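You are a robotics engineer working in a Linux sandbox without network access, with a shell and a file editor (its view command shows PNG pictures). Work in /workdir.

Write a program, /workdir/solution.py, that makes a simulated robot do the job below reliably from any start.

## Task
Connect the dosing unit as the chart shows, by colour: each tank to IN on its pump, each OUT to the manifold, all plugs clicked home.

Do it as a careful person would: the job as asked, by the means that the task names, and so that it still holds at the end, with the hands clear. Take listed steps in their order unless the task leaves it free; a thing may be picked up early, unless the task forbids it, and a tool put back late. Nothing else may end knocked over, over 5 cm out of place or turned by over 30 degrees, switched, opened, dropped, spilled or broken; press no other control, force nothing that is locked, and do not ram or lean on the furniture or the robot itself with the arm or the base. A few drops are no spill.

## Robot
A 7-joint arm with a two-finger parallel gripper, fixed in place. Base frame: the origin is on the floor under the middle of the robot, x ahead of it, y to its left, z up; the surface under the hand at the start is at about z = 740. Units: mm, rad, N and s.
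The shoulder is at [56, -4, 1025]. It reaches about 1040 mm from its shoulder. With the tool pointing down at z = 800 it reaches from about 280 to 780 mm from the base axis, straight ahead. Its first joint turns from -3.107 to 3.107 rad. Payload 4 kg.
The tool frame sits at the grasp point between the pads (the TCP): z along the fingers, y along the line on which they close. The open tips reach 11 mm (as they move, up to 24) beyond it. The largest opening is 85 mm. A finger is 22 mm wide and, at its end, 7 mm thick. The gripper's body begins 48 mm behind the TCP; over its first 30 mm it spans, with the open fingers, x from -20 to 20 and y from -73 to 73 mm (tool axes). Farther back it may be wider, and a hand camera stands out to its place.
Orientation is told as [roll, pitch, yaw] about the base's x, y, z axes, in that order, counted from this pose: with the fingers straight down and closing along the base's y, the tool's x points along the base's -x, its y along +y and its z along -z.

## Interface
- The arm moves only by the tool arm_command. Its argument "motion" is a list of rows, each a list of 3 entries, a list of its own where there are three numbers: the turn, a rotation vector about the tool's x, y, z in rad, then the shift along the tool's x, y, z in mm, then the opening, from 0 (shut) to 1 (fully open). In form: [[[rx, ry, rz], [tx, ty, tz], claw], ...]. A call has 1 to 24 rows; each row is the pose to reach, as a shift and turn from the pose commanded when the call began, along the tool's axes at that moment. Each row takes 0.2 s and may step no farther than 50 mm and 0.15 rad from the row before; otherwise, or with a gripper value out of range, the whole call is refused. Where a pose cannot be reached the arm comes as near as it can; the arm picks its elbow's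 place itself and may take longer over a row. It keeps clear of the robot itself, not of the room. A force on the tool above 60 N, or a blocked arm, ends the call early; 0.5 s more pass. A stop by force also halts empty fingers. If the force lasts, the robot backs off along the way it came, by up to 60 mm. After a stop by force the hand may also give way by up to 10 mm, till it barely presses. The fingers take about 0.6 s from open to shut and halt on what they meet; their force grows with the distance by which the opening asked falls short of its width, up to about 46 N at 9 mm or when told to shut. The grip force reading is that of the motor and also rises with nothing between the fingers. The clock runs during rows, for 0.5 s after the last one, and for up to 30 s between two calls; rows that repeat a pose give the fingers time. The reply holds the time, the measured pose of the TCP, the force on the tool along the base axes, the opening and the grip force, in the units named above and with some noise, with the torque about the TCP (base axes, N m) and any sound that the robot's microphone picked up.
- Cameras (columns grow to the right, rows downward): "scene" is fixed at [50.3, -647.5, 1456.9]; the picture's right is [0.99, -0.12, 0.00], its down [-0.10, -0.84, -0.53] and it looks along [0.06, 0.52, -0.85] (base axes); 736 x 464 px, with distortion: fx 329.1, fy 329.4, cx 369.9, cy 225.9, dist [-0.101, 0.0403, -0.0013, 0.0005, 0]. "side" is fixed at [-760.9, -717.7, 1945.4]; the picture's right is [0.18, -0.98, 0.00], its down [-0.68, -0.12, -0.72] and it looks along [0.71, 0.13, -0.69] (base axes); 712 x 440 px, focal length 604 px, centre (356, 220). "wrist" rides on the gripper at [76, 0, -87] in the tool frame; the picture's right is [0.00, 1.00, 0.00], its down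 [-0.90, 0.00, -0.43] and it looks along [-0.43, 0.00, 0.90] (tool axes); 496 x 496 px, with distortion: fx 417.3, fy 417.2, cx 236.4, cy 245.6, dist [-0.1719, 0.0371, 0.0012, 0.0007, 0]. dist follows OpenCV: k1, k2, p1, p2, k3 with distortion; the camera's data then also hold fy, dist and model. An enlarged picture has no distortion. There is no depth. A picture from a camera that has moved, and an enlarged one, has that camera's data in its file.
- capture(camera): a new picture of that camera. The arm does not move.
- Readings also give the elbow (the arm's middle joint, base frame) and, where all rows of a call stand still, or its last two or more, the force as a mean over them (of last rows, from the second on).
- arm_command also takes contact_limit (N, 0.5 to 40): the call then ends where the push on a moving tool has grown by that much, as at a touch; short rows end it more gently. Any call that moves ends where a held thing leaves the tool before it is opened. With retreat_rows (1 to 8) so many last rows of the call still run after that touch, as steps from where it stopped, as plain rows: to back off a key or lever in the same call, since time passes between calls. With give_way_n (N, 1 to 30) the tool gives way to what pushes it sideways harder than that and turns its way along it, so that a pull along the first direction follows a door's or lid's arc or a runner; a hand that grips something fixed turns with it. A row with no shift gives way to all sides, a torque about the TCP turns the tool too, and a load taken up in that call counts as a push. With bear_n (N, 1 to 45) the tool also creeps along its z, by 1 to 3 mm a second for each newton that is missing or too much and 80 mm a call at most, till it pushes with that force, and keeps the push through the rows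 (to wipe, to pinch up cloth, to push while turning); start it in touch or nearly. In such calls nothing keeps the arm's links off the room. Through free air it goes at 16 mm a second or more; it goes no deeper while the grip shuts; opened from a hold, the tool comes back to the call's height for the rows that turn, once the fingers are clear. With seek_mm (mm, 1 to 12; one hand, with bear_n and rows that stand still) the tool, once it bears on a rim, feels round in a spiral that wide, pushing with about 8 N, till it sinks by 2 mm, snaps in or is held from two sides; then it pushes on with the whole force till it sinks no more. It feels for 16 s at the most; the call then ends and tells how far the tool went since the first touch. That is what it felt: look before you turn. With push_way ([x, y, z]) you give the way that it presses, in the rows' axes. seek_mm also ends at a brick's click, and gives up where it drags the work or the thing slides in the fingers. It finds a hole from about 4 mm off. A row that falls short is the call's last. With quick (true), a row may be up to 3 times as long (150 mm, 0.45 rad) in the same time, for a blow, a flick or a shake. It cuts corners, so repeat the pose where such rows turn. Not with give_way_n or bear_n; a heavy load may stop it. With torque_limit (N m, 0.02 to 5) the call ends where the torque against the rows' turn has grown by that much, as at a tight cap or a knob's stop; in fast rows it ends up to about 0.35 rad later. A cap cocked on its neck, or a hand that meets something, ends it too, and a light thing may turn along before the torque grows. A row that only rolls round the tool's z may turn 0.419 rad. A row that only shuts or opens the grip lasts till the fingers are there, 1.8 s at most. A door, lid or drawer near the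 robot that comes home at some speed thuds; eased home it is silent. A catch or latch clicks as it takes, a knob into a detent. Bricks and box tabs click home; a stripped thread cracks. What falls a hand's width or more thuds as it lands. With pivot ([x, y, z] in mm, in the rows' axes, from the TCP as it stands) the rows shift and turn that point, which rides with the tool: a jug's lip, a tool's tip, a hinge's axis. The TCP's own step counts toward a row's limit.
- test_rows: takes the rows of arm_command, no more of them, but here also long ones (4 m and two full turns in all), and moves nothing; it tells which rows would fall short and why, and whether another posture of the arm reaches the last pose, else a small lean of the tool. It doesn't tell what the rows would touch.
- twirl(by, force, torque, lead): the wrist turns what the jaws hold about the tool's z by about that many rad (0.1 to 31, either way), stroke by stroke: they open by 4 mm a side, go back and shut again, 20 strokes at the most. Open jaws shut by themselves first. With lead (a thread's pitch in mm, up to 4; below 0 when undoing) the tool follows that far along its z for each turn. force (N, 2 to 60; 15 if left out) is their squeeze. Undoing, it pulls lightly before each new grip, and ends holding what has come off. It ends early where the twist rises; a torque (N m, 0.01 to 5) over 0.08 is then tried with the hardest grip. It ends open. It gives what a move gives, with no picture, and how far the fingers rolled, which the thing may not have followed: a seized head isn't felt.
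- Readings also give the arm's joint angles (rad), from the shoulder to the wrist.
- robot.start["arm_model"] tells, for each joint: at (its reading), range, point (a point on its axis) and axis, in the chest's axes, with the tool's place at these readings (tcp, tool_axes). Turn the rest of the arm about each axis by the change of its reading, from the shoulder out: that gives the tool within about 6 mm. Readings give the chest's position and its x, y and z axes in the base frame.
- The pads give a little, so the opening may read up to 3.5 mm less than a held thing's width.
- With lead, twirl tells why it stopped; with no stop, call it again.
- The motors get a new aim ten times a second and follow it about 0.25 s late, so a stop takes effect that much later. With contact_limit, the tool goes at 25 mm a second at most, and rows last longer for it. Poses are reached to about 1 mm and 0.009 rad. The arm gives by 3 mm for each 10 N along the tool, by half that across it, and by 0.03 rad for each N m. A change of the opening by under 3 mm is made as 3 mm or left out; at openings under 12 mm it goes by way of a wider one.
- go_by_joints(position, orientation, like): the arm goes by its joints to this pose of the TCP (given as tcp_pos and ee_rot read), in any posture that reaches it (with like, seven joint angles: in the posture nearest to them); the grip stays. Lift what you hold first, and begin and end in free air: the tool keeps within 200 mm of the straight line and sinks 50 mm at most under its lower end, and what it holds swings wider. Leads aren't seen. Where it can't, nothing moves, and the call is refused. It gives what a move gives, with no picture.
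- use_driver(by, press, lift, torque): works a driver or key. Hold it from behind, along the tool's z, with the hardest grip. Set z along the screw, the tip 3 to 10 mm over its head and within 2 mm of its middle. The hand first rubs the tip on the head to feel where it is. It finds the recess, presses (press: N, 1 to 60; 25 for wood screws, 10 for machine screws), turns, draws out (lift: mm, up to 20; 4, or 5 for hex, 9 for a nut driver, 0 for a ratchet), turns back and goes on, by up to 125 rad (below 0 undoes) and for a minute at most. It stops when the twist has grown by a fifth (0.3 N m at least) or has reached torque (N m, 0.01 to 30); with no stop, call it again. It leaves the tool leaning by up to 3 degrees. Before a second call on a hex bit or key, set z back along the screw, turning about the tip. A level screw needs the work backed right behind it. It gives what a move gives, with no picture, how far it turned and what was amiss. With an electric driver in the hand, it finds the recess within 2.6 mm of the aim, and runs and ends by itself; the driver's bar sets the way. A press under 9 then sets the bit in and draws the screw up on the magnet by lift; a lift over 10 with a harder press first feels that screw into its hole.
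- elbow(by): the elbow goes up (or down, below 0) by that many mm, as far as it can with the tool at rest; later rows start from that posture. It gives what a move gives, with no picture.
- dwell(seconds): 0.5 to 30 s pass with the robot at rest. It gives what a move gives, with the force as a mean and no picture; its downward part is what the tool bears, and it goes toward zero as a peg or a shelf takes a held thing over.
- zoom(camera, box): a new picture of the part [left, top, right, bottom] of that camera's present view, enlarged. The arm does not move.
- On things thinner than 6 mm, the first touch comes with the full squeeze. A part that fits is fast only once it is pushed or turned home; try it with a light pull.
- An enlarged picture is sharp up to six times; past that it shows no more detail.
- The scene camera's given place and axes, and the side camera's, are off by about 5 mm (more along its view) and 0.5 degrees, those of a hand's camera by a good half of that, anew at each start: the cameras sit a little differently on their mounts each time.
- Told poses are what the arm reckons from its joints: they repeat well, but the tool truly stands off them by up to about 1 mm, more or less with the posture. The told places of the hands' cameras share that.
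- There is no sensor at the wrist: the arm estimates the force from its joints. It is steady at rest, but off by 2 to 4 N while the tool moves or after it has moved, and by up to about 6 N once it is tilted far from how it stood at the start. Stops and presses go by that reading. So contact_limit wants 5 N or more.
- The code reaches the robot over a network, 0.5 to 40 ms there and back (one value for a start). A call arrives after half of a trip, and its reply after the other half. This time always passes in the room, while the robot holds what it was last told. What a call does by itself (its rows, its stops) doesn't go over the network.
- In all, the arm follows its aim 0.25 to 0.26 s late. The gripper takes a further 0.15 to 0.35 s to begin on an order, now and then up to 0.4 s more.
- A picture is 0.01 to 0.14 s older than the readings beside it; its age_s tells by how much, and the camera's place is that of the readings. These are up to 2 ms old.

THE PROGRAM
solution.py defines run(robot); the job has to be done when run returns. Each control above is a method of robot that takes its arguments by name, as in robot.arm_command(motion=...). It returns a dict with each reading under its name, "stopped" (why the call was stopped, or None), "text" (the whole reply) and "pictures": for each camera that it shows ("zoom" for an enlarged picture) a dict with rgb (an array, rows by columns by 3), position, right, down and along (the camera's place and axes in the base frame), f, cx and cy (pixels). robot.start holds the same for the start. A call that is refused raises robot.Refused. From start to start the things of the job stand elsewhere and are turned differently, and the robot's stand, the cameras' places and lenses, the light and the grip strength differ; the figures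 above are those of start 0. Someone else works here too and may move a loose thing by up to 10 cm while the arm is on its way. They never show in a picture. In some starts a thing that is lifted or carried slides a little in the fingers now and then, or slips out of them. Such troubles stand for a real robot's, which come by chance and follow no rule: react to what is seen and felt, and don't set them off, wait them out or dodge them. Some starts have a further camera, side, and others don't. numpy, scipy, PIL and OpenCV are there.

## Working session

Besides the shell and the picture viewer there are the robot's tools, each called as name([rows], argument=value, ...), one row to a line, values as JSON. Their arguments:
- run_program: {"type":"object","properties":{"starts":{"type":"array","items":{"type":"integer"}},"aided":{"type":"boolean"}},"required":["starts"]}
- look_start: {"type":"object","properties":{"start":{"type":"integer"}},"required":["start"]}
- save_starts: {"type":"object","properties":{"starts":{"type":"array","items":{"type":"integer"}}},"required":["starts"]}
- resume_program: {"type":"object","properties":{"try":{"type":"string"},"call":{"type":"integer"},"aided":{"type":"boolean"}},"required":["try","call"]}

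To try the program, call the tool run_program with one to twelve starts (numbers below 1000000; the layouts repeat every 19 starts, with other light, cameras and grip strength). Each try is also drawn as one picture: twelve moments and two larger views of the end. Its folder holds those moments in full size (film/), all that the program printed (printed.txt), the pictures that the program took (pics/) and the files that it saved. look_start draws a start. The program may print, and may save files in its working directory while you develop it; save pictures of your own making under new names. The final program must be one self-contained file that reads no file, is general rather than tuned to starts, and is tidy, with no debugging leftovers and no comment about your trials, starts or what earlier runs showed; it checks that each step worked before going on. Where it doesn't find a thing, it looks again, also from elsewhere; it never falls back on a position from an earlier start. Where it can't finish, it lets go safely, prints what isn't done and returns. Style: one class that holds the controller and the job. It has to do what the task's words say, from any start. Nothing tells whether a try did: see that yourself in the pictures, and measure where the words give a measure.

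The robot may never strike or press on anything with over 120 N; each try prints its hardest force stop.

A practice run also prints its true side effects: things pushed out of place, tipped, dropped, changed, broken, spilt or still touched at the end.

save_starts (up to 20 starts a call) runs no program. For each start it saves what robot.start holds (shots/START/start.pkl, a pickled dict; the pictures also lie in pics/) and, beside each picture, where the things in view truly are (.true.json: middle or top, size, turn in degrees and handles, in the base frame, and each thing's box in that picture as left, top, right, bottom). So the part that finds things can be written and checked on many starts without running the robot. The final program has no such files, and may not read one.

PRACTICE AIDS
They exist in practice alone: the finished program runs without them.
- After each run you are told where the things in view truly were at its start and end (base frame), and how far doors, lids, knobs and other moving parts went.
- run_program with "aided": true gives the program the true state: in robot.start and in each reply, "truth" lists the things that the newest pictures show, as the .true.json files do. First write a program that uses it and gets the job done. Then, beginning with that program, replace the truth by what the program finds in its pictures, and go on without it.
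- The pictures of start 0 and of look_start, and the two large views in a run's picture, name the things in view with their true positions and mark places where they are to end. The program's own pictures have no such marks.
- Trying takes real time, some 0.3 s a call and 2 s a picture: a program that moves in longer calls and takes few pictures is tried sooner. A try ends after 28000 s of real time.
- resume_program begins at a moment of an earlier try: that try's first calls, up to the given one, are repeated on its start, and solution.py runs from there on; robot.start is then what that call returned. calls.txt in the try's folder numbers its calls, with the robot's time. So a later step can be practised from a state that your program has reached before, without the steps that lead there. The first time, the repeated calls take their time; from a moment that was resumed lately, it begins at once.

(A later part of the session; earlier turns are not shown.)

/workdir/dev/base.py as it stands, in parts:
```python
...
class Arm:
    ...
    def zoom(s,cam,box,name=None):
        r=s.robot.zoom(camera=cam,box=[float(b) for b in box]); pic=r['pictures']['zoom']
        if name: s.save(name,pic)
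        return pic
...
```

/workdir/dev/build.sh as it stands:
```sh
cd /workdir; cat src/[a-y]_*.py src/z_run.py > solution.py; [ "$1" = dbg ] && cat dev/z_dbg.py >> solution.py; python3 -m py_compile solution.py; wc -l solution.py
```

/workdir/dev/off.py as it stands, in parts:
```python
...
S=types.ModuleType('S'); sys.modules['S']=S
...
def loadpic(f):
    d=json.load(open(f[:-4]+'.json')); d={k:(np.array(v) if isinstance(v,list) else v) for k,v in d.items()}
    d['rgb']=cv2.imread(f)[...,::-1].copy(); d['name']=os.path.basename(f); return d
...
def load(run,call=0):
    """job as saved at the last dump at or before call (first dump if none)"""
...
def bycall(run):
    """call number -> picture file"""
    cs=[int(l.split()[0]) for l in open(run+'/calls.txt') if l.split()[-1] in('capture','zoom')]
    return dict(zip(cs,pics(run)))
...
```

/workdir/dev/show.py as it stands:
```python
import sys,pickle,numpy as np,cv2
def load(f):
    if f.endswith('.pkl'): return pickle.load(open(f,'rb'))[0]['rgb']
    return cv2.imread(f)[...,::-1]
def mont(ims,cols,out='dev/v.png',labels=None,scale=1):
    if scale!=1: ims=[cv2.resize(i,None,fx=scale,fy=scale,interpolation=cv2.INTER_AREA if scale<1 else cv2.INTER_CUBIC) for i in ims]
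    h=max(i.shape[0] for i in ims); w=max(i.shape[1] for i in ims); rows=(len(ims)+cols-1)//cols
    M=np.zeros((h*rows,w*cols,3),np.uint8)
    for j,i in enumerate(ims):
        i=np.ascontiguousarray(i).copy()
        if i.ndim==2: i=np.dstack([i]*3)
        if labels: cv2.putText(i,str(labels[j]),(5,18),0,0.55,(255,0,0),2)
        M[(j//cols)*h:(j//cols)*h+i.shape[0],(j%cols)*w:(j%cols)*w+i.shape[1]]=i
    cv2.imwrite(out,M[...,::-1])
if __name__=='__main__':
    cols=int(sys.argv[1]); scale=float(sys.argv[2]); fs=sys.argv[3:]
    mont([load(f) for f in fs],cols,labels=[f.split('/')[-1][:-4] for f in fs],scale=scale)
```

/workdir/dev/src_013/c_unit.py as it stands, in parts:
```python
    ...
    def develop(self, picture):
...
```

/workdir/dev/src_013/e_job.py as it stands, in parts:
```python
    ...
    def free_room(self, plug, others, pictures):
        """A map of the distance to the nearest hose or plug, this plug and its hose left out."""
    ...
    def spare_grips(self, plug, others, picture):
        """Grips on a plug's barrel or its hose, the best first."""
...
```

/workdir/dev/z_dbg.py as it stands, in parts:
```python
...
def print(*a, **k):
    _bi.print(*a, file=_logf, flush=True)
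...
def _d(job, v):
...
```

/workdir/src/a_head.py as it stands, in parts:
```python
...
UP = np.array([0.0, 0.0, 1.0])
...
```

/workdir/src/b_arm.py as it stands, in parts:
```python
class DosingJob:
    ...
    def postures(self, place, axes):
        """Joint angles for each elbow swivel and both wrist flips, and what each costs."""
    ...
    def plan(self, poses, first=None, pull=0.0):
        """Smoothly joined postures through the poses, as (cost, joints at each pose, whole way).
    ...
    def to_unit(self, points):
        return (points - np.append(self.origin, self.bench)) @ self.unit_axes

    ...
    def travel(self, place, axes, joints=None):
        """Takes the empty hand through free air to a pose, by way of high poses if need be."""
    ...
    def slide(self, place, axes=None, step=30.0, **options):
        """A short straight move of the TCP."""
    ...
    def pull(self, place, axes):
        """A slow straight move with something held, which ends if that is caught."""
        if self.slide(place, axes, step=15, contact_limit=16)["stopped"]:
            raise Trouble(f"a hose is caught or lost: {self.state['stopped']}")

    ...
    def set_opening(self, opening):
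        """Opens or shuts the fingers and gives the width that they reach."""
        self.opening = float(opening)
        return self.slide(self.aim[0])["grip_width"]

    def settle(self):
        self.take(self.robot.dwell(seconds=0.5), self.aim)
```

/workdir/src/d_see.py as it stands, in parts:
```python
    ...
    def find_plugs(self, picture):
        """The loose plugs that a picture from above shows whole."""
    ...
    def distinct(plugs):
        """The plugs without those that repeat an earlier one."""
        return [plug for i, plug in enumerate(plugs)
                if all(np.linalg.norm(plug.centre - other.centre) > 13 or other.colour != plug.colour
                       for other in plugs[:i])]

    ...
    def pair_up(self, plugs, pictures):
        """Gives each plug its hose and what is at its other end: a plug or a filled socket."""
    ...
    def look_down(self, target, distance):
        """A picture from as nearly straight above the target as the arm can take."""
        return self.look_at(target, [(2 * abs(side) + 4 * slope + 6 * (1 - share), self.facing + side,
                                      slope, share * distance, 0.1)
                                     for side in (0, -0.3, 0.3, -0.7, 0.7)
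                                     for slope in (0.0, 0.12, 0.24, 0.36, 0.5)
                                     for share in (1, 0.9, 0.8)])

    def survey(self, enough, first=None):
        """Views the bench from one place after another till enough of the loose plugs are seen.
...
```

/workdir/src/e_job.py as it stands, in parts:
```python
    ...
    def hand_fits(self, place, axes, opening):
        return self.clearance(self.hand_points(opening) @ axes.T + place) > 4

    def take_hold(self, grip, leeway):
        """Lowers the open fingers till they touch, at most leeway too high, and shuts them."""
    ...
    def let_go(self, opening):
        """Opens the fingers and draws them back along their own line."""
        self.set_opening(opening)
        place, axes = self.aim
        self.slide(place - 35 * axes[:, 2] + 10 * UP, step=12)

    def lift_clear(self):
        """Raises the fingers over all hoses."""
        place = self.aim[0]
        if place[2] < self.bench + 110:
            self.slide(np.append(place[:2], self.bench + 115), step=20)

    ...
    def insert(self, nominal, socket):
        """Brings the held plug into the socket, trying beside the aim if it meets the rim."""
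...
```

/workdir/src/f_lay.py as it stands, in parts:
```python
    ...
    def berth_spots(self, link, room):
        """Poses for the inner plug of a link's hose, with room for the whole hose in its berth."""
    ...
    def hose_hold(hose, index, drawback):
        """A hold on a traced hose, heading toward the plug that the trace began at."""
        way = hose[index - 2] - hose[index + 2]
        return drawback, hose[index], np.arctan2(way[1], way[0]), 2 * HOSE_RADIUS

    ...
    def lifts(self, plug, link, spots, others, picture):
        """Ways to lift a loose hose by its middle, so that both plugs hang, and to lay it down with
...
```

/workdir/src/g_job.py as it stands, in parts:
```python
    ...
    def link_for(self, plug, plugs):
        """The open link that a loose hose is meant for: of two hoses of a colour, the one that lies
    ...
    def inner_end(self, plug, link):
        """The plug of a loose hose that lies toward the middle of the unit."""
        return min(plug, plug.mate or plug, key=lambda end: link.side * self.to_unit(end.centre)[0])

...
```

```bash
cd /workdir; cat src/f_lay.py src/g_job.py src/z_run.py dev/z_dbg.py dev/t7.py dev/off.py
```

```text
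    # ------------------------------------------------------------------ moving hoses on the bench

    @staticmethod
    def outline(plug):
        """Points along a plug, its hose as far as it is known, and the plug at its other end."""
        ends = [end for end in (plug, plug.mate) if isinstance(end, Plug)]
        return np.vstack([end.centre + np.outer(np.arange(-24, 29, 4), end.axis) for end in ends]
                         + ([] if plug.hose is None else [plug.hose]))

    def free_room(self, plug, pictures):
        """A map of the distance to the nearest other hose, or to the ground under a connected one."""
        points = self.map_points()
        taken, nearest = np.zeros(MAP_SHAPE, np.uint8), np.full(MAP_SHAPE, np.inf)
        for picture in pictures:
            away = np.linalg.norm((points - self.camera(picture)[0])[..., :2], axis=-1)
            better = self.shows(picture, points) & (away < nearest)
            nearest[better] = away[better]
            taken[better] = sample(picture["any"], self.project(picture, points[better])) > 0.45
        for cell in self.map_cells(self.outline(plug)):
            cv2.circle(taken, np.round(cell).astype(int).tolist(), int(12 / MAP_CELL), 0, -1)
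        taken[self.under_arcs(points)] = 1
        return cv2.distanceTransform(1 - taken, cv2.DIST_L2, 5) * MAP_CELL

    def under_arcs(self, points):
        """Whether the points lie between the unit and a hose that is connected at both ends."""
        along, out, _ = np.moveaxis(self.to_unit(points), -1, 0)
        inside = np.zeros(along.shape, bool)
        for link in self.links:
            if link.inner.filled and link.outer.filled:
                a, b = self.to_unit(np.array([link.inner.place, link.outer.place]))[:, 0]
                bulge = 0.42 * np.sqrt(max(HOSE_LENGTH ** 2 - (b - a) ** 2, 1.0))
                inside |= np.hypot((2 * along - a - b) / (b - a), np.maximum(0, out - 38) / bulge) < 1
        return inside

    def on_table(self, points):
        """How far inside the bench's edges, and the unit's face, the points lie."""
        along, out, _ = np.moveaxis(self.to_unit(points), -1, 0)
        return np.minimum(self.middle + BENCH_BEYOND - np.abs(along - self.middle),
                          np.minimum(out, BENCH_DEPTH - out))

    def cramped(self, centres, yaws):
        """A cost for plugs that lie where the leaning hand comes near the limits of its reach."""
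        wrists = centres + (self.lengths[2] + 24) * heading(yaws + np.pi, np.pi / 2 - LEAN)
        span = np.linalg.norm(wrists - self.shoulder, axis=-1)
        return (np.maximum(0, 300 - span) + np.maximum(0, span + 70 - self.lengths[:2].sum())) / 15

    def reluctance(self, points):
        """A cost for points near which something has been tried in vain."""
        return sum(0.8 * (np.linalg.norm((points - place)[..., :2], axis=-1) < 14) for place in self.setbacks)

    def pose_grid(self, alongs, outs, turns):
        """All combinations of places on the bench and headings, as points and yaws."""
        along, out, yaw = (grid.ravel() for grid in np.meshgrid(alongs, outs, self.facing + np.radians(turns)))
        return (np.column_stack([along, out, np.full(len(out), BARREL_RADIUS)]) @ self.unit_axes.T
                + np.append(self.origin, self.bench)), yaw

    def best_spots(self, socket, centres, yaws, cost):
        """The few best of these plug poses that differ and from which the socket can be reached."""
        cost = cost + self.cramped(centres, yaws) + self.reluctance(centres)
        spots = []
        for i in np.argsort(cost)[:300]:
            spot = Plug(socket.colour, centres[i], heading(yaws[i]), -cost[i])
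            if (all(np.linalg.norm(spot.centre - s.centre) > 25 or abs(spot.yaw - s.yaw) > 0.3 for s in spots)
                    and self.route(spot, socket)):
                spots.append(spot)
                if len(spots) == 5:
                    break
        return spots

    def berth_spots(self, link, room):
        """Poses for the inner plug of a link's hose, with room for the whole hose in its berth."""
        along, out, _ = self.to_unit(link.berth.centre)
        centres, yaws = self.pose_grid(along + np.arange(-60, 61, 10), out + np.arange(-30, 31, 10),
                                       -link.side * np.arange(5, 56, 10))
        shapes = centres[:, None] + np.einsum("nij,kj->nki", turn(2, yaws), resting_hose(
            np.arange(-50, HOSE_LENGTH + 51, 15), link.side)[0])
        gaps = sample(room, self.map_cells(shapes))
        cost = (np.maximum(0, 36 - gaps.min(1)) / 10 + (gaps < 10).sum(1) / 4
                + np.maximum(0, 35 - self.on_table(shapes).min(1)) / 5
                + np.linalg.norm(centres - link.berth.centre, axis=1) / 60 + np.abs(wrap(yaws - link.berth.yaw)))
        return self.best_spots(link.inner, centres, yaws, cost)

    def loose_end_spots(self, plug, socket, room):
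        """Poses for a plug whose hose is plugged in at the other end. The hose springs back toward
        its resting shape, so they lie near that end."""
        anchor = self.to_unit(plug.mate.place)[0]
        side = np.sign(self.to_unit(socket.place)[0] - anchor)
        centres, yaws = self.pose_grid(anchor + side * np.arange(60, 301, 10), np.arange(60, 271, 10),
                                       -side * np.arange(-15, 91, 15))
        line = centres[:, None] + heading(yaws)[:, None] * [[-30], [-12], [0], [20]]
        gaps = (sample(room, self.map_cells(line)) + [12, 0, 4, 14]).min(1)
        rest = self.from_unit(anchor + side * HOSE_WIDTH, 50, BARREL_RADIUS)
        stretch = np.linalg.norm(centres - rest, axis=1)
        cost = (np.maximum(0, 50 - gaps) / 12 + np.maximum(0, 27 - gaps) / 2 + np.maximum(0, stretch - 130) / 25
                + np.linalg.norm(centres - plug.centre, axis=1) / 200
                + (wrap(self.facing - yaws) * side - stretch / 200) ** 2)
        return self.best_spots(socket, centres, yaws, cost)

    def spare_grips(self, holds, colour, others, picture):
        """Grips at the holds (drawback, point, heading, width) as (cost, hold, grip), the best first."""
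        grips = []
        for hold in holds:
            drawback, point, yaw, width = hold
            if self.on_table(point) < 12:
                continue
            own = sample(picture["tint"][colour], self.project(picture, point[None]))[0]
            for facing in (yaw, yaw + np.pi):
                for lean in (0.0, 0.35, -0.35):
                    grip = self.grip_at(point, facing, lean, width)
                    if (self.hand_fits(grip.place, grip.axes, grip.opening)
                            and np.isfinite(self.postures(grip.place, grip.axes)[1]).any()):
                        crowding = min(self.crowding(grip, picture, others), 60)
                        grips.append((drawback + abs(lean) + 0.1 * abs(wrap(facing - self.facing))
                                      + 3 * (own < 0.5) + self.reluctance(point)
                                      + crowding / (24 if width > BARREL_RADIUS else 12), hold, grip))
        return sorted(grips, key=lambda option: option[0])[:25]

    @staticmethod
    def hose_hold(hose, index, drawback):
        """A hold on a traced hose, heading toward the plug that the trace began at."""
        way = hose[index - 2] - hose[index + 2]
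        return drawback, hose[index], np.arctan2(way[1], way[0]), 2 * HOSE_RADIUS

    def drags(self, plug, spots, others, picture):
        """Ways to move a plug to one of the spots, holding its barrel or the hose near it, as
        (cost, point, grip, poses). From under another hose it is first drawn out backward."""
        hose = self.track(self.trace(picture, plug, 36))
        crossing = self.crossed_at(plug, picture)
        holds = [(0.0, plug.centre + shift * plug.axis, plug.yaw, 2 * BARREL_RADIUS) for shift in (-9, -3, 3, 9)]
        holds += [self.hose_hold(hose, i, 0.6 + i / 7) for i in range(3, len(hose) - 2)]
        for cost, (_, point, yaw, _), grip in self.spare_grips(holds, plug.colour, others, picture):
            behind = np.linalg.norm(point - plug.centre - (BARREL_HALF + NIPPLE_LENGTH) * plug.axis)
            trapped = behind < crossing + 10
            freed = grip.place + 3 * UP - (0 if trapped or not crossing else crossing + 15) * heading(yaw)
            for spot in spots:
                swivel = turn(2, wrap(spot.yaw - plug.yaw))
                drop, axes = spot.centre + swivel @ (grip.place - plug.centre), swivel @ grip.axes
                if not isinstance(plug.mate, Socket) or all(
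                        np.linalg.norm(place - self.seated_plug(plug.mate).tail) < HOSE_LENGTH - behind
                        for place in (freed, drop)):
                    yield (cost - spot.score + 4 * trapped, point, grip,
                           [(freed, grip.axes), (freed + 45 * UP, grip.axes), (drop + 45 * UP, axes), (drop, axes)])

    def lifts(self, plug, link, spots, others, picture):
        """Ways to lift a loose hose by its middle, so that both plugs hang, and to lay it down with
        its inner plug on one of the spots; as (cost, point, grip, poses)."""
        hose = plug.hose
        legs = np.diff(hose[15:-15], axis=0)
        bend = np.sign(wrap(np.diff(np.arctan2(legs[:, 1], legs[:, 0]))).sum())
        if bend != link.side:
            hose = hose[::-1]
        middle = len(hose) // 2
        holds = [self.hose_hold(hose, middle + i, abs(i) / 7) for i in range(-14, 15)]
        ahead = (plug.centre + plug.mate.centre) / 2 - hose[middle]
        buried = self.under_arcs(self.outline(plug)).any()
        for cost, (_, point, yaw, _), grip in self.spare_grips(holds, plug.colour, others, picture):
            offset = (np.linalg.norm(hose - point, axis=1).argmin() - middle) * TRACE_STEP
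            (resting,), (resting_yaw,) = resting_hose(np.array([HOSE_LENGTH / 2 + offset]), link.side)
            height = (HOSE_LENGTH / 2 + abs(offset) + 50) * UP
            first = grip.place + (20 * UP - 70 * unit(ahead) if buried else 0.1 * ahead + 0.3 * height)
            top = grip.place + (0.0 if buried else 0.6) * ahead + height + 30 * UP
            for spot in spots:
                swivel = turn(2, wrap(spot.yaw + resting_yaw - yaw))
                drop = (spot.centre + turn(2, spot.yaw) @ resting) * [1, 1, 0] + swivel @ (grip.place - point * [1, 1, 0])
                way = [drop + reach * spot.axis + share * height
                       for reach, share in ((235, 1.1), (195, 0.7), (110, 0.3), (0, 0))]
                yield (cost - spot.score, point, grip,
                       [(first, grip.axes), (top, grip.axes), *((place, swivel @ grip.axes) for place in way)])

    def shift(self, options):
        """Carries out the best feasible one of the ways to move a hose."""
        for _, point, grip, poses in sorted(options, key=lambda option: option[0])[:80]:
            drop, axes = poses[-1]
            poses = [(grip.place + APPROACH_HEIGHT * UP, grip.axes), *poses[:-1], (drop + 15 * UP, axes)]
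            found = self.hand_fits(drop, axes, grip.opening) and self.plan(poses, pull=0.05)
            if found and all(self.hand_fits(*pose, grip.opening) for pose, _ in found[2]):
                break
        else:
            raise Trouble("found no way to move a hose")
        self.setbacks.append(point)
        self.set_opening(grip.opening)
        self.travel(*poses[0], found[1][0])
        self.slide(grip.place + 50 * UP, grip.axes)
        self.take_hold(grip, 8.0)
        raised = (self.aim[0][2] - grip.place[2]) * UP
        for place, facing in poses[1:3]:
            self.pull(place + raised, facing)
        self.carry(poses[3:4])
        self.settle()
        self.carry(poses[4:])
        self.slide(drop + raised, step=2, contact_limit=7)
        self.let_go(grip.opening)
        self.lift_clear()

    # ------------------------------------------------------------------ the job

    def plan_links(self):
        """Orders the links from the middle of the unit outward and gives each hose a berth on the
        bench, beyond those before it. So no plug comes to lie under a connected hose."""
        def offset(socket):
            return self.to_unit(socket.place)[0] - self.middle

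        pairs = [(s, s.partner) for s in self.sockets if s.role in ("IN", "OUT")]
        for inner, outer in sorted(pairs, key=lambda pair: abs(offset(pair[0]) + offset(pair[1]))):
            side = np.sign(offset(outer))
            rank = sum(link.side == side for link in self.links)
            place = self.from_unit(self.middle + side * (165 + 168 * rank), 105 if rank else 80, BARREL_RADIUS)
            self.links.append(Link(inner, outer, side, Plug(inner.colour, place, heading(self.facing - side * 0.6))))

    def link_for(self, plug, plugs):
        """The open link that a loose hose is meant for: of two hoses of a colour, the one that lies
        farther toward an end of the unit goes to the link on that side."""
        twins = [other.centre for other in plugs if other.colour == plug.colour and other not in (plug, plug.mate)]
        here = self.to_unit((plug.centre + (plug.mate or plug).centre) / 2)[0]
        side = here - (self.to_unit(np.mean(twins, axis=0))[0] if twins else self.middle)
        return max((link for link in self.links if link.inner.colour == plug.colour and link.ends_in == 0),
                   key=lambda link: link.side * side, default=None)

    def inner_end(self, plug, link):
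        """The plug of a loose hose that lies toward the middle of the unit."""
        return min(plug, plug.mate or plug, key=lambda end: link.side * self.to_unit(end.centre)[0])

    def is_berthed(self, plug, link, plugs):
        """Whether a hose, given by its inner plug, lies in its berth and clear of the others."""
        if plug.hose is None:
            return False
        along, out, _ = self.to_unit(plug.mate.centre)
        others = [self.outline(other) for other in plugs if other not in (plug, plug.mate)]
        return (abs((plug.centre - link.berth.centre) @ self.unit_axes[:, 0]) < 80
                and -10 < out - self.to_unit(link.berth.centre)[1] < 120
                and 30 < link.side * (along - self.to_unit(plug.centre)[0]) < 170
                and not self.under_arcs(self.outline(plug)).any()
                and all(cdist(self.outline(plug), other).min() > 10 for other in others))

    def berth(self, plug, link, spots):
        """Moves a loose hose, given by its inner plug, to its berth."""
        link.moves += 1
        middle = plug.centre if plug.hose is None else plug.hose.mean(0)
        picture = self.look_down(middle, 420)
        seen = self.find_plugs(picture)
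        self.pair_up(seen, [picture])
        plug, others = self.recognise(plug, seen)
        options = [] if plug.hose is None else list(self.lifts(plug, link, spots, others, picture))
        options += [(cost + 5, *way) for cost, *way in self.drags(plug, spots, others, picture)]
        self.expected.append(spots[0].centre if spots else middle)
        self.shift(options)

    def can_take(self, plug, socket, others, picture, leeway=8):
        """The route by which a plug can be put in from where it lies, or None."""
        if (self.crowding(self.plug_grip(plug), picture, others) <= leeway and self.reluctance(plug.centre) < 1.5
                and plug.score > 0 and self.crossed_at(plug, picture) < 25):
            return self.route(plug, socket, self.crossed_at(plug, picture) > 0)
        return None

    def begin_link(self):
        """With no hose half connected: moves a hose to its berth or, once all lie there, puts in
        the first plug of the next link."""
        waiting = [link for link in self.links if link.ends_in == 0]
        plugs, pictures = self.survey(lambda seen: sum(p.hose is not None for p in seen) >= 2 * len(waiting))
        loose = [(plug, self.link_for(plug, plugs)) for plug in plugs]
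        loose = [(plug, link) for plug, link in loose if link and plug is self.inner_end(plug, link)]
        strays = []
        for plug, link in loose:
            if link.moves < BERTH_TRIES and not self.is_berthed(plug, link, plugs):
                spots = self.berth_spots(link, self.free_room(plug, pictures))
                if spots:
                    strays.append((0.5 * plug.covered + 4 * (plug.hose is None) + link.moves - spots[0].score
                                   - np.linalg.norm(plug.centre - link.berth.centre) / 200, plug, link, spots))
        if strays:
            return self.berth(*min(strays, key=lambda stray: stray[0])[1:])
        if not loose:
            raise Trouble("found no plug to go on with")
        plug, link = min(loose, key=lambda pair: (self.links.index(pair[1]), pair[0].hose is None))
        seen, others, picture = self.inspect(plug)
        route = self.can_take(seen, link.inner, others, picture, 8 + 10 * link.moves)
        if route:
            return self.connect(seen, link.inner, picture, route)
        self.berth(plug, link, self.berth_spots(link, self.free_room(plug, pictures)))

    def finish_link(self, link):
        """Puts in the second plug of a link, or first moves it to where it can be taken."""
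        filled = link.inner if link.inner.filled else link.outer
        socket = filled.partner
        plugs, pictures = self.survey(lambda seen: any(plug.mate is filled for plug in seen),
                                      0.6 * socket.place + 0.4 * filled.place)
        plug = next((plug for plug in plugs if plug.mate is filled), None) or self.loose_end(filled, plugs, pictures)
        plug, others, picture = self.inspect(plug)
        route = self.can_take(plug, socket, others, picture, 8 + 20 * link.drags)
        if route:
            return self.connect(plug, socket, picture, route)
        link.drags += 1
        spots = self.loose_end_spots(plug, socket, self.free_room(plug, pictures + [picture]))
        self.shift(self.drags(plug, spots, others, picture))

    def advance(self):
        """Takes one step of the job; tells whether there was one left."""
        if any("pop" in sound for sound in self.sounds):
            self.sounds.clear()
            self.doubtful += [socket for socket in self.sockets if socket.filled]
        begun = [link for link in self.links if link.ends_in == 1]
        if self.doubtful:
            self.check_socket()
        elif begun:
            self.checked = False
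            self.finish_link(begun[0])
        elif any(link.ends_in == 0 for link in self.links):
            self.checked = False
            self.begin_link()
        elif not self.checked:
            self.doubtful, self.checked = list(self.sockets), True
        else:
            return False
        return True

    def run(self):
        try:
            self.calibrate(self.find_sockets())
        except Trouble as trouble:
            print(f"Nothing is connected: {trouble}.")
            return
        self.plan_links()
        failures = 0
        for _ in range(MOST_STEPS):
            try:
                if not self.advance():
                    break
                failures = 0
            except Trouble as trouble:
                print(f"Trying again: {trouble}.")
                failures += 1
                self.put_down()
                if failures == MOST_FAILURES:
                    break
        with suppress(Trouble):
            self.look_down(self.from_unit(self.middle, 150, 0), 500)
        missing = [str(socket) for socket in self.sockets if not socket.home]
        print(f"Not clicked home: {', '.join(missing)}." if missing else "All twelve plugs are home.")


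def run(robot):
    DosingJob(robot).run()


# ---- DEV HARNESS
import pickle as _pk, time as _tm
import builtins as _bi
_logf = open('log.txt', 'w')
def print(*a, **k):
    _bi.print(*a, file=_logf, flush=True)
np.set_printoptions(precision=1, suppress=True, linewidth=200)
def _d(job, v):
    if isinstance(v, Plug):
        m = v.mate
        return '%s%s/%d°%s' % (COLOURS[v.colour][0], job.to_unit(v.centre).round().astype(int).tolist(), np.degrees(wrap(v.yaw - job.facing)),
            '' if m is None else ('>S' if isinstance(m, Socket) else '>%d' % job.to_unit(m.centre)[0])) + ' s%.2f' % v.score
    if isinstance(v, Socket): return str(v)
    if isinstance(v, Link): return 'link ' + str(v.inner)
    if isinstance(v, list) and v and isinstance(v[0], Plug): return 'to ' + _d(job, v[0])
    if isinstance(v, Grip): return 'grip%s w%d lean%d' % (job.to_unit(v.place).round().astype(int).tolist(), v.width, np.degrees(np.arcsin(-v.axes[2, 0])))
    if isinstance(v, float): return '%.2f' % v
    return None
class _Rob:
    def __init__(s, r): s.r = r; s.start = r.start; s.Refused = r.Refused; s.n = 0; s.t = 0; s.last = r.start
    def __getattr__(s, k):
        f = getattr(s.r, k)
        def g(**kw):
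            try: rep = f(**kw)
            except s.Refused as e:
                print('   #%d REFUSED %s %s from %s %s to %s %s' % (s.n, k, str(e)[:60], s.last['tcp_pos'], s.last['joint angles'], np.round(kw.get('position', 0)), [round(x, 2) for x in kw.get('like', [])])); raise
            s.n += 1; s.t = rep.get('clock', s.t)
            if 'tcp_pos' in rep: s.last = rep
            st = rep.get('stopped')
            if rep.get('heard') not in (None, '', 'snap') or (st and 'contact_limit' not in kw and 'seek_mm' not in kw): print('   #%d %s heard=%s stopped=%s F=%s' % (s.n, k, rep.get('heard'), st and st[:70], rep.get('force')))
            return rep
        return g
def _wrap(name, post=None, pre=True):
    f = getattr(DosingJob, name)
    def g(job, *a, **k):
        if pre: print('#%d t%.0f %s %s' % (job.robot.n + 1, job.robot.t, name, ' '.join(x for x in (_d(job, v) for v in a) if x)))
        r = f(job, *a, **k)
        if post: post(job, a, r)
        return r
    setattr(DosingJob, name, g)
def _state(job):
    d = {k: v for k, v in job.__dict__.items() if k not in ('robot', 'sockets', 'state', 'doubtful', 'links')}
    d['last_joints'] = job.joints()
    d['sockets'] = [(s.colour, s.role, s.place, s.filled) for s in job.sockets]
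    return d
def _save(job, *_): _pk.dump(_state(job), open('job_%04d.pkl' % job.robot.n, 'wb'))
def _sv(job, a, r):
    print('    #%d survey %dp: %s' % (job.robot.n, len(r[1]), ' '.join('%s%d/%d%s' % (COLOURS[p.colour][0], *job.to_unit(p.centre)[:2], '?' if p.mate is None else 'S' if isinstance(p.mate, Socket) else '*' if p.covered > .5 else '') for p in sorted(r[0], key=lambda p: job.to_unit(p.centre)[0])))); _save(job)
def _mh(job, a, r):
    job._held = r; c0, a0 = a[0]; c, ax = r; top = np.cross(a0, [0, 1, 0]); d = c - c0
    print('    #%d held d(along,top,side)=%.1f %.1f %.1f pitch %.1f yaw %.1f w=%.1f' % (job.robot.n, d @ a0, d @ top, d[1], np.degrees(ax @ top), np.degrees(ax[1]), job.state['grip_width']))
_f_push, _f_drive = DosingJob.push, DosingJob.drive
def _push(job, nose, home):
    job._push = nose, home, np.array(job.state['force']), []
    try: return _f_push(job, nose, home)
    finally: print('    #%d push: %s' % (job.robot.n, ' | '.join(job._push[3])))
def _drive(job, poses):
    try: _f_drive(job, poses)
    finally:
        nose, home, z, rec = job._push; p, R = job.pose(); d = (p + R @ nose - home[0] - home[1] @ nose) @ job.unit_axes; f = (job.state['force'] - z) @ job.unit_axes
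        rec.append('%.1f F%.0f%s' % (d[1], f[1], ' ' + job.state['heard'] if job.state.get('heard') else ''))
DosingJob.push, DosingJob.drive = _push, _drive
_wrap('calibrate', lambda j, a, r: (print('    err', j.camera_error * [1, 1, 1, 1000, 1000, 1000], 'bench %.1f dist %.0f facing %.0f' % (j.bench, j.origin @ j.inward[:2], np.degrees(j.facing))), _save(j)))
_wrap('survey', _sv, False); _wrap('connect'); _wrap('berth'); _wrap('loose_end')
_wrap('loose_end_spots', lambda j, a, r: print('    spots', *[_d(j, s) for s in r[:2]]))
_wrap('can_take', lambda j, a, r: r or print('    cannot take: crowd %.0f crossed %.0f route %s' % (j.crowding(j.plug_grip(a[0]), a[3], a[2]), j.crossed_at(a[0], a[3]), bool(j.route(a[0], a[1])))), False)
_wrap('press_home'); _wrap('put_down')
_wrap('take_hold', lambda j, a, r: print('    #%d %s dz %.1f width %.1f' % (j.robot.n, _d(j, a[0]), j.pose()[0][2] - a[0].place[2], j.state['grip_width'])), False)
_wrap('fit_plug', lambda j, a, r: len(a[1]) > 1 and print('    #%d 2view %s moved %s pitch %.0f' % (j.robot.n, _d(j, r), j.to_unit(r.centre) - j.to_unit(a[0].centre), np.degrees(r.axis[2]))), False)
_wrap('measure_held', _mh, False);
_wrap('seat_gap', lambda j, a, r: print('    #%d gap %s %s' % (j.robot.n, a[0], r if r is None else round(r, 1))), False)
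def run(robot):
    job = DosingJob(_Rob(robot))
    try:
        job.run()
    except SystemExit: pass
    finally:
        for p in (print, _bi.print): p('END t%.0f cpu %.0f filled %d home %d' % (job.robot.t, _tm.process_time(), sum(s.filled for s in job.sockets), sum(s.home for s in job.sockets)))
# offline: first survey pictures -> berth plans
import sys,time; sys.path.insert(0,'/workdir/dev')
from off import *
ims=[]
for run in sys.argv[1:]:
    job,fs=load(run,0); bc=bycall(run); ds=sorted(glob.glob(run+'/job_*')); n0,n1=[int(f[-8:-4]) for f in ds[:2]]
    ps=[job.develop(loadpic(f)) for c,f in bc.items() if n0<c<=n1]
    job.state=dict(job.state); job.state['joint angles']=job.last_joints
    plugs=job.distinct([p for q in ps for p in job.find_plugs(q)]); job.pair_up(plugs,ps)
    im=ps[0]['rgb'].copy(); t=time.time()
    for p in plugs:
        if p.hose is None: continue
        link=job.link_for(p,plugs)
        if p is not job.inner_end(p,link): continue
        spots=job.berth_spots(link,job.free_room(p,ps))
        others=[o for o in plugs if o not in (p,p.mate)]
        opts=sorted(job.lifts(p,link,spots,others,ps[0]),key=lambda o:o[0]); ok=None
        for k,(c,pt,grip,poses) in enumerate(opts[:80]):
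            drop,axes=poses[-1]
            poses=[(grip.place+75*S.UP,grip.axes),*poses[:-1],(drop+15*S.UP,axes)]
            f=job.hand_fits(drop,axes,16) and job.plan(poses,pull=.05)
            if f and all(job.hand_fits(*q,16) for q,_ in f[2]): ok=k; break
        print(run[-2:],'ybg'[p.colour],job.to_unit(p.centre)[:2].round(),link.inner,'cov %.1f'%p.covered,job.is_berthed(p,link,plugs),'spot',spots and (job.to_unit(spots[0].centre)[:2].round(),round(np.degrees(S.wrap(spots[0].yaw-job.facing))),round(spots[0].score,1)),'opt',ok,len(opts),ok is not None and ('%.1f'%c,job.to_unit(pt)[:2].round(),job.to_unit(drop)[:2].round(),'turn %d'%np.degrees(np.linalg.norm(cv2.Rodrigues(axes@grip.axes.T)[0]))),'%.0fs'%(time.time()-t))
import sys,json,glob,pickle,os,re; sys.path.insert(0,'/workdir/dev'); sys.path.insert(0,'/workdir')
import numpy as np, cv2
from show import mont
import types
S=types.ModuleType('S'); sys.modules['S']=S
exec(compile(''.join(open(f).read() for f in sorted(glob.glob('/workdir/src/*.py'))),'solution.py','exec'),S.__dict__)
np.set_printoptions(precision=2, suppress=True, linewidth=170)
class Fake:
    def __init__(s,start): s.start=start
def loadpic(f):
    d=json.load(open(f[:-4]+'.json')); d={k:(np.array(v) if isinstance(v,list) else v) for k,v in d.items()}
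    d['rgb']=cv2.imread(f)[...,::-1].copy(); d['name']=os.path.basename(f); return d
def pics(run,kind=''):
    fs=[f for f in glob.glob(run+'/pics/*.png') if ('wrist' in f or 'zoom' in f) and '/000_' not in f and kind in f]
    return sorted(fs,key=lambda f:int(os.path.basename(f).split('_')[0]))
def load(run,call=0):
    """job as saved at the last dump at or before call (first dump if none)"""
    n=int(re.search(r'start(\d+)',run).group(1))
    st=pickle.load(open(f'/workdir/shots/{n%19}/start.pkl','rb'))
    st['pictures']['wrist']=loadpic(run+'/pics/000_wrist.png')
    job=S.DosingJob(Fake(st))
    ds=sorted(glob.glob(run+'/job*.pkl')); ok=[f for f in ds if f.endswith('job.pkl') or int(f[-8:-4])<=call] or ds[:1]
    if ok:
        d=pickle.load(open(ok[-1],'rb')); socks=d.pop('sockets'); job.__dict__.update(d)
        job.sockets=[S.Socket(**s) if isinstance(s,dict) else S.Socket(*s) for s in socks]; job.links=[]
        for i,s in enumerate(job.sockets): s.partner=job.sockets[i^1]
        job.plan_links()
    return job,pics(run)
def bycall(run):
    """call number -> picture file"""
    cs=[int(l.split()[0]) for l in open(run+'/calls.txt') if l.split()[-1] in('capture','zoom')]
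    return dict(zip(cs,pics(run)))
def toolpose(job,p):
    A=np.column_stack([job.camera_axes[k] for k in('right','down','along')])
    return A
def truth(run):
    n=int(re.search(r'start(\d+)',run).group(1))
    return json.load(open(f'/workdir/shots/{n%19}/pics/000_side.true.json'))['things']
```

```bash
cd /workdir; cat > dev/t8.py <<'EOF'
# offline: why are lifts infeasible
import sys,time; sys.path.insert(0,'/workdir/dev')
from off import *
from collections import Counter
for run in sys.argv[1:]:
    job,fs=load(run,0); bc=bycall(run); ds=sorted(glob.glob(run+'/job_*')); n0,n1=[int(f[-8:-4]) for f in ds[:2]]
    ps=[job.develop(loadpic(f)) for c,f in bc.items() if n0<c<=n1]
    job.state=dict(job.state); job.state['joint angles']=job.last_joints
    plugs=job.distinct([p for q in ps for p in job.find_plugs(q)]); job.pair_up(plugs,ps)
    print(run,'base',job.to_unit(np.zeros(3))[:2].round(),'facing %.0f'%np.degrees(job.facing),len(ps))
    for p in plugs:
        if p.hose is None: continue
        link=job.link_for(p,plugs)
        if p is not job.inner_end(p,link): continue
        spots=job.berth_spots(link,job.free_room(p,ps))
        others=[o for o in plugs if o not in (p,p.mate)]
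        opts=sorted(job.lifts(p,link,spots,others,ps[0]),key=lambda o:o[0]); why=Counter()
        for k,(c,pt,grip,poses) in enumerate(opts[:80]):
            drop,axes=poses[-1]
            poses=[(grip.place+75*S.UP,grip.axes),*poses[:-1],(drop+15*S.UP,axes)]
            bad=[i for i,q in enumerate(poses) if not np.isfinite(job.postures(*q)[1]).any()]
            if bad: why['pose%s'%bad]+=1; continue
            f=job.plan(poses,pull=.05)
            if not f: why['plan']+=1; continue
            if not all(job.hand_fits(*q,16) for q,_ in f[2]): why['fit%s'%[i for i,q in enumerate(poses) if not job.hand_fits(*q,16)]]+=1; continue
            why['ok']+=1
        print('  ','ybg'[p.colour],job.to_unit(p.centre)[:2].round(),link.inner,'spot',spots and job.to_unit(spots[0].centre)[:2].round(),dict(why))
        if not why['ok'] and opts: print('      ',[job.to_unit(q[0]).round().astype(int).tolist() for q in opts[0][3]])
EOF
timeout 550 python3 dev/t8.py runs/013_start49 runs/013_start57 runs/013_start46
```

```text
runs/013_start49 base [495. 560.] facing -0 1
   y [222. 111.] yellow IN spot [-143.  105.] {'pose[3, 4]': 50, 'pose[3, 4, 5]': 29, 'pose[3, 4, 5, 6]': 1}
       [[262, 290, 100], [217, 202, 308], [-200, 102, 301], [-177, 134, 200], [-129, 204, 100], [-66, 294, 25]]
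   y [516. 163.] yellow OUT spot [563. 110.] {'pose[3]': 68, 'ok': 12}
   g [372. 105.] green IN spot [223.  60.] {'ok': 65, 'pose[3]': 11, 'pose[6]': 4}
runs/013_start57 base [295. 661.] facing -45 2
   b [167. 227.] blue IN spot [ 25. 105.] {'pose[3]': 36, 'ok': 22, 'pose[2, 3, 4]': 19, 'pose[3, 4]': 3}
   y [272. 193.] yellow IN spot [-143.  105.] {'pose[3]': 49, 'pose[3, 4]': 31}
       [[100, 277, 109], [158, 198, 338], [-229, 110, 334], [-206, 142, 221], [-157, 212, 109], [-94, 302, 25]]
   y [421. 124.] yellow OUT spot [463.  60.] {'ok': 52, 'pose[3]': 21, 'pose[2, 3]': 3, 'pose[2]': 4}
   g [580. 117.] green OUT spot [859. 105.] {'pose[3, 4, 5]': 65, 'pose[3, 4]': 15}
       [[595, 301, 103], [605, 201, 318], [925, 106, 312], [902, 139, 207], [853, 209, 103], [790, 299, 25]]
   g [298.  41.] green IN spot [253. 100.] {'ok': 80}
runs/013_start46 base [296. 561.] facing 0 1
   y [406. 160.] yellow OUT spot [523.  80.] {'ok': 53, 'pose[6]': 22, 'pose[3]': 5}
   y [330.  68.] yellow IN spot [-143.  105.] {'pose[3]': 74, 'ok': 6}
```

```bash
cd /workdir; cat dev/xp.sh; ls dev; cat dev/resume*.py 2>/dev/null | head -40; head -12 runs/013_start46/log.txt; cat dev/log.sh; cat dev/v.py
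```

```text
# usage: dev/xp.sh RUN CALL experiment.py  -> solution.py for resume_program
cd /workdir; sh dev/build.sh dbg >/dev/null
python3 - "$1" "$2" >> solution.py <<'P'
import sys,glob,base64
run,call=sys.argv[1],int(sys.argv[2])
ds=sorted(glob.glob('/workdir/runs/'+run+'/job_*.pkl')); ok=[f for f in ds if int(f[-8:-4])<=call] or ds[:1]
print("import base64 as _b64\n_STATE=%r\n_CALL=%d"%(base64.b64encode(open(ok[-1],'rb').read()),call))
print('''def resumed(robot, opening):
    job = DosingJob.__new__(DosingJob); d = _pk.loads(_b64.b64decode(_STATE)); socks = d.pop('sockets')
    job.__dict__.update(d); job.robot = _Rob(robot); job.robot.n = _CALL; job.state = robot.start; job.doubtful = []
    job.sockets = [Socket(*s) for s in socks]
    for i, s in enumerate(job.sockets): s.partner = job.sockets[i ^ 1]
    job.links = []; job.plan_links(); job.__dict__.setdefault('expected', []); job.checked = False
    for s in job.sockets: s.home = s.filled
    if 'tcp_pos' not in job.state or job.state['tcp_pos'] is None: job.state = job.robot.dwell(seconds=0.5)
    job.aim = job.pose(); job.opening = float(opening)
    return job''')
P
cat "$3" >> solution.py; python3 -m py_compile solution.py
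base.py
build.sh
col.py
core0.py
ed.py
head.py
kin.py
lay.png
lay.py
log.sh
m_scene_0.png
m_scene_12.png
m_scene_18.png
m_scene_6.png
m_side_0.png
m_side_12.png
m_side_18.png
m_side_6.png
m_wrist_0.png
m_wrist_12.png
m_wrist_18.png
m_wrist_6.png
meas.py
mont.py
off.py
pole.py
show.py
src_013
t1.py
t2.py
t3.py
t4.py
t5.py
t6.py
t7.py
t8.py
v.png
v.py
x1.py
xp.sh
z_dbg.py
#10 t9 calibrate 
    err [ 0.5 -1.7 -1.7 -5.1 -3.   2.7] bench 739.9 dist 561 facing 0
    #42 n=1 -> y[330, 68, 8]/-5°>241 s0.87 yellow IN
#46 t64 connect y[329, 69, 8]/-5°>241 s0.97 yellow IN
    #53 2view y[329, 69, 8]/-5°>241 s0.85 moved [-0.5 -0.2 -0.1] pitch -0
    #58 grip[327, 83, 27] w16 lean32 dz 0.6 width 15.9
    #64 held d(along,top,side)=1.3 -0.9 0.0 pitch 1.0 yaw -0.2 w=15.9
    #74 push: 9.8 F4 | 7.7 F6 | 4.4 F9 | 3.4 F16 | 2.6 F23 | 2.0 F26 | -2.2 F25 snap | -2.7 F-4
    #78 gap yellow IN 1.0
    #85 n=1 -> y[215, 33, 8]/-5°>S s0.86 yellow tank
#89 t141 relocate y[215, 33, 8]/-5°>S s0.90 yellow tank
#89 t141 shift grip[214, 34, 27] w16 lean20 y[145, 90, 8]/-15° s-1.57
# usage: dev/log.sh runprefix : one-line summary per run
for d in /workdir/runs/$1*; do echo "$(basename $d): conn $(grep -c ' connect ' $d/log.txt) berth $(grep -c ' berth ' $d/log.txt) drag $(grep -c ' loose_end_spots ' $d/log.txt) presshome $(grep -c ' press_home ' $d/log.txt) trouble $(grep -c 'Trying again' $d/log.txt) pop $(grep -c 'pop' $d/log.txt) $(grep '^END' $d/log.txt) $(grep -E 'Error|Traceback' $d/log.txt | tail -1)"; done
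# usage: v.py run cols scale call...  : pictures of those calls (nearest earlier picture)
import sys; sys.path.insert(0,'/workdir/dev')
from off import *
run=sys.argv[1] if os.path.isdir(sys.argv[1]) else glob.glob('/workdir/runs/'+sys.argv[1]+'*')[0]
bc=bycall(run); ims=[]; labs=[]
for a in sys.argv[4:]:
    c=max(k for k in bc if k<=int(a)); im=loadpic(bc[c])['rgb']; ims.append(cv2.resize(im,(496,496))); labs.append(str(c))
mont(ims,int(sys.argv[2]),labels=labs,scale=float(sys.argv[3]))
```

```bash
cd /workdir; cat > dev/x2.py <<'EOF'
def run(robot):
    job = resumed(robot, 85)
    plugs, pictures = job.survey(lambda seen: sum(p.hose is not None for p in seen) >= 12)
    plug = min((p for p in plugs if p.hose is not None), key=lambda p: p.covered + abs(job.to_unit(p.centre)[0] - 350) / 1000)
    link = job.link_for(plug, plugs); plug = job.inner_end(plug, link)
    picture = job.look_down(plug.hose.mean(0), 420)
    others = [o for o in plugs if o not in (plug, plug.mate)]
    hose = plug.hose; m = len(hose) // 2
    cost, hold, grip = job.spare_grips([job.hose_hold(hose, m + i, abs(i) / 7) for i in range(-10, 11)], plug.colour, others, picture)[0]
    print(_d(job, plug), _d(job, plug.mate), _d(job, grip))
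    f = job.plan([(grip.place + 75 * UP, grip.axes), (grip.place + 300 * UP, grip.axes)], pull=.05)
    job.set_opening(grip.opening); job.travel(grip.place + 75 * UP, grip.axes, f[1][0])
    job.slide(grip.place + 50 * UP, grip.axes); job.take_hold(grip, 8.0)
    for h in (50, 100, 150, 220, 300):
        job.pull(grip.place + h * UP, grip.axes); job.settle()
        print(h, job.robot.n, job.state['force'])
        job.robot.capture(camera='scene')
        job.robot.zoom(camera='scene', box=[400, 20, 680, 300])
    for h in (220, 150, 100, 50, 5):
        job.pull(grip.place + h * UP, grip.axes); job.settle()
        job.robot.zoom(camera='scene', box=[400, 20, 680, 300])
    job.let_go(16); job.lift_clear(); job.look_down(plug.hose.mean(0), 420)
EOF
grep -n "" runs/013_start46/calls.txt | sed -n 34,44p; ls runs/013_start46/job_* | head -3; sh dev/xp.sh 013_start46 $(ls runs/013_start46/job_* | head -1 | sed 's/.*job_0*//;s/.pkl//') dev/x2.py
```

```text
34:34 48.7 s go_by_joints
35:35 49.4 s arm_command
36:36 49.4 s capture
37:37 53.4 s go_by_joints
38:38 55.3 s go_by_joints
39:39 57.8 s go_by_joints
40:40 59.0 s go_by_joints
41:41 59.8 s arm_command
42:42 59.8 s capture
43:43 62.9 s go_by_joints
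44:44 63.6 s arm_command
runs/013_start46/job_0036.pkl
runs/013_start46/job_0042.pkl
runs/013_start46/job_0085.pkl
```

View /workdir/runs/013_start46/pics/000_scene.png

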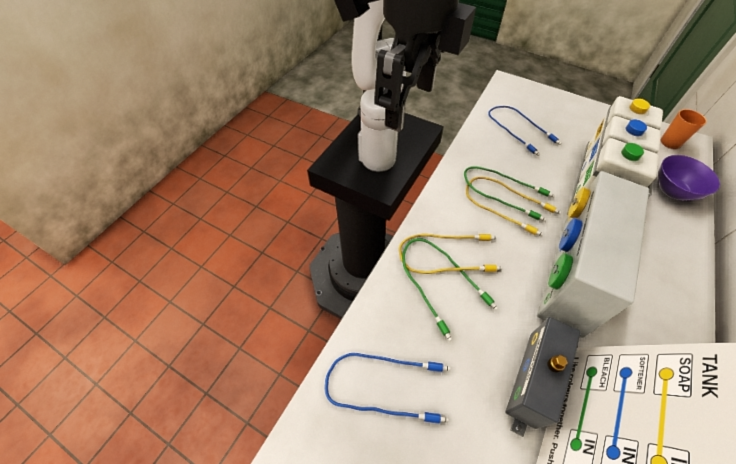

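```bash
cd /workdir; sed -i "s/box=\[400, 20, 680, 300\]/box=[320, 0, 680, 360]/" dev/x2.py; sh dev/xp.sh 013_start46 36 dev/x2.py
```

```text
(no output)
```

resume_program(try="013_start46", call=36)

```text
start 46: the program ran to its end; ended at 172 s after 68 calls; force stops 0; side effects: none; picture: runs/014_start46/film.png
truly, at the start (base frame, mm): blue hose middle [340.0, 344.0, 744.0]; blue hose plug middle [468.0, 322.0, 748.0], turned -120.0 degrees; blue hose plug middle [423.0, 244.0, 748.0], turned -120.0 degrees; yellow hose middle [385.0, 28.0, 744.0]; yellow hose plug middle [518.0, 55.0, 748.0], turned -97.0 degrees; yellow hose plug middle [493.0, -33.0, 748.0], turned -96.0 degrees; green hose middle [368.0, 62.0, 746.0]; green hose plug middle [492.0, 100.0, 748.0], turned -93.0 degrees; green hose plug middle [489.0, 13.0, 748.0], turned -93.0 degrees; yellow hose middle [313.0, -203.0, 745.0]; yellow hose plug middle [401.0, -109.0, 748.0], turned -63.0 degrees; yellow hose plug middle [438.0, -181.0, 749.0], turned -59.0 degrees; green hose middle [324.0, -245.0, 746.0]; green hose plug middle [458.0, -255.0, 748.0], turned -116.0 degrees; green hose plug middle [401.0, -358.0, 748.0], turned -126.0 degrees; blue hose middle [319.0, -519.0, 744.0]
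truly, at the end (base frame, mm): blue hose middle [340.0, 344.0, 744.0]; blue hose plug middle [468.0, 322.0, 748.0], turned -120.0 degrees; blue hose plug middle [423.0, 244.0, 748.0], turned -120.0 degrees; yellow hose middle [405.0, 18.0, 744.0]; yellow hose plug middle [533.0, 51.0, 748.0], turned -96.0 degrees; yellow hose plug middle [517.0, -46.0, 748.0], turned -98.0 degrees; green hose middle [344.0, 107.0, 744.0]; green hose plug middle [458.0, 196.0, 748.0], turned -60.0 degrees; green hose plug middle [425.0, 160.0, 748.0], turned -43.0 degrees; yellow hose middle [313.0, -203.0, 745.0]; yellow hose plug middle [401.0, -109.0, 748.0], turned -63.0 degrees; yellow hose plug middle [438.0, -181.0, 749.0], turned -59.0 degrees; green hose middle [324.0, -245.0, 746.0]; green hose plug middle [458.0, -255.0, 748.0], turned -116.0 degrees; green hose plug middle [401.0, -358.0, 748.0], turned -126.0 degrees; blue hose middle [319.0, -519.0, 744.0]
```

```bash
cd /workdir; cat runs/014_start46/log.txt; python3 - <<'EOF'
import sys,glob; sys.path.insert(0,'/workdir/dev')
from off import *
fs=sorted(glob.glob('/workdir/runs/014_start46/pics/*zoom.png'))
print([f[-12:] for f in fs])
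mont([cv2.resize(cv2.imread(f)[...,::-1],(500,500)) for f in fs][:10],4,scale=0.9)
EOF
```

```text
    #51 survey 5p: b-27/94 b51/137 g195/71 y240/42* g282/73 y329/68* y405/160* y478/123* g551/104* g653/161* b731/144 b815/114
g[283, 74, 8]/-3°>195 s0.81 g[196, 71, 8]/-3°>282 s0.78 grip[201, 261, 25] w6 lean0
    #63 grip[201, 261, 25] w6 lean0 dz 0.8 width 5.2
50 65 [-1.2, 1.3, -0.5]
100 69 [0.1, 0.5, -2.0]
150 73 [0.0, 1.3, -1.5]
220 77 [-0.9, 0.6, -1.7]
300 81 [0.6, 1.0, 0.1]
['082_zoom.png', '086_zoom.png', '090_zoom.png', '094_zoom.png', '098_zoom.png', '101_zoom.png', '105_zoom.png', '108_zoom.png', '112_zoom.png', '115_zoom.png']
```

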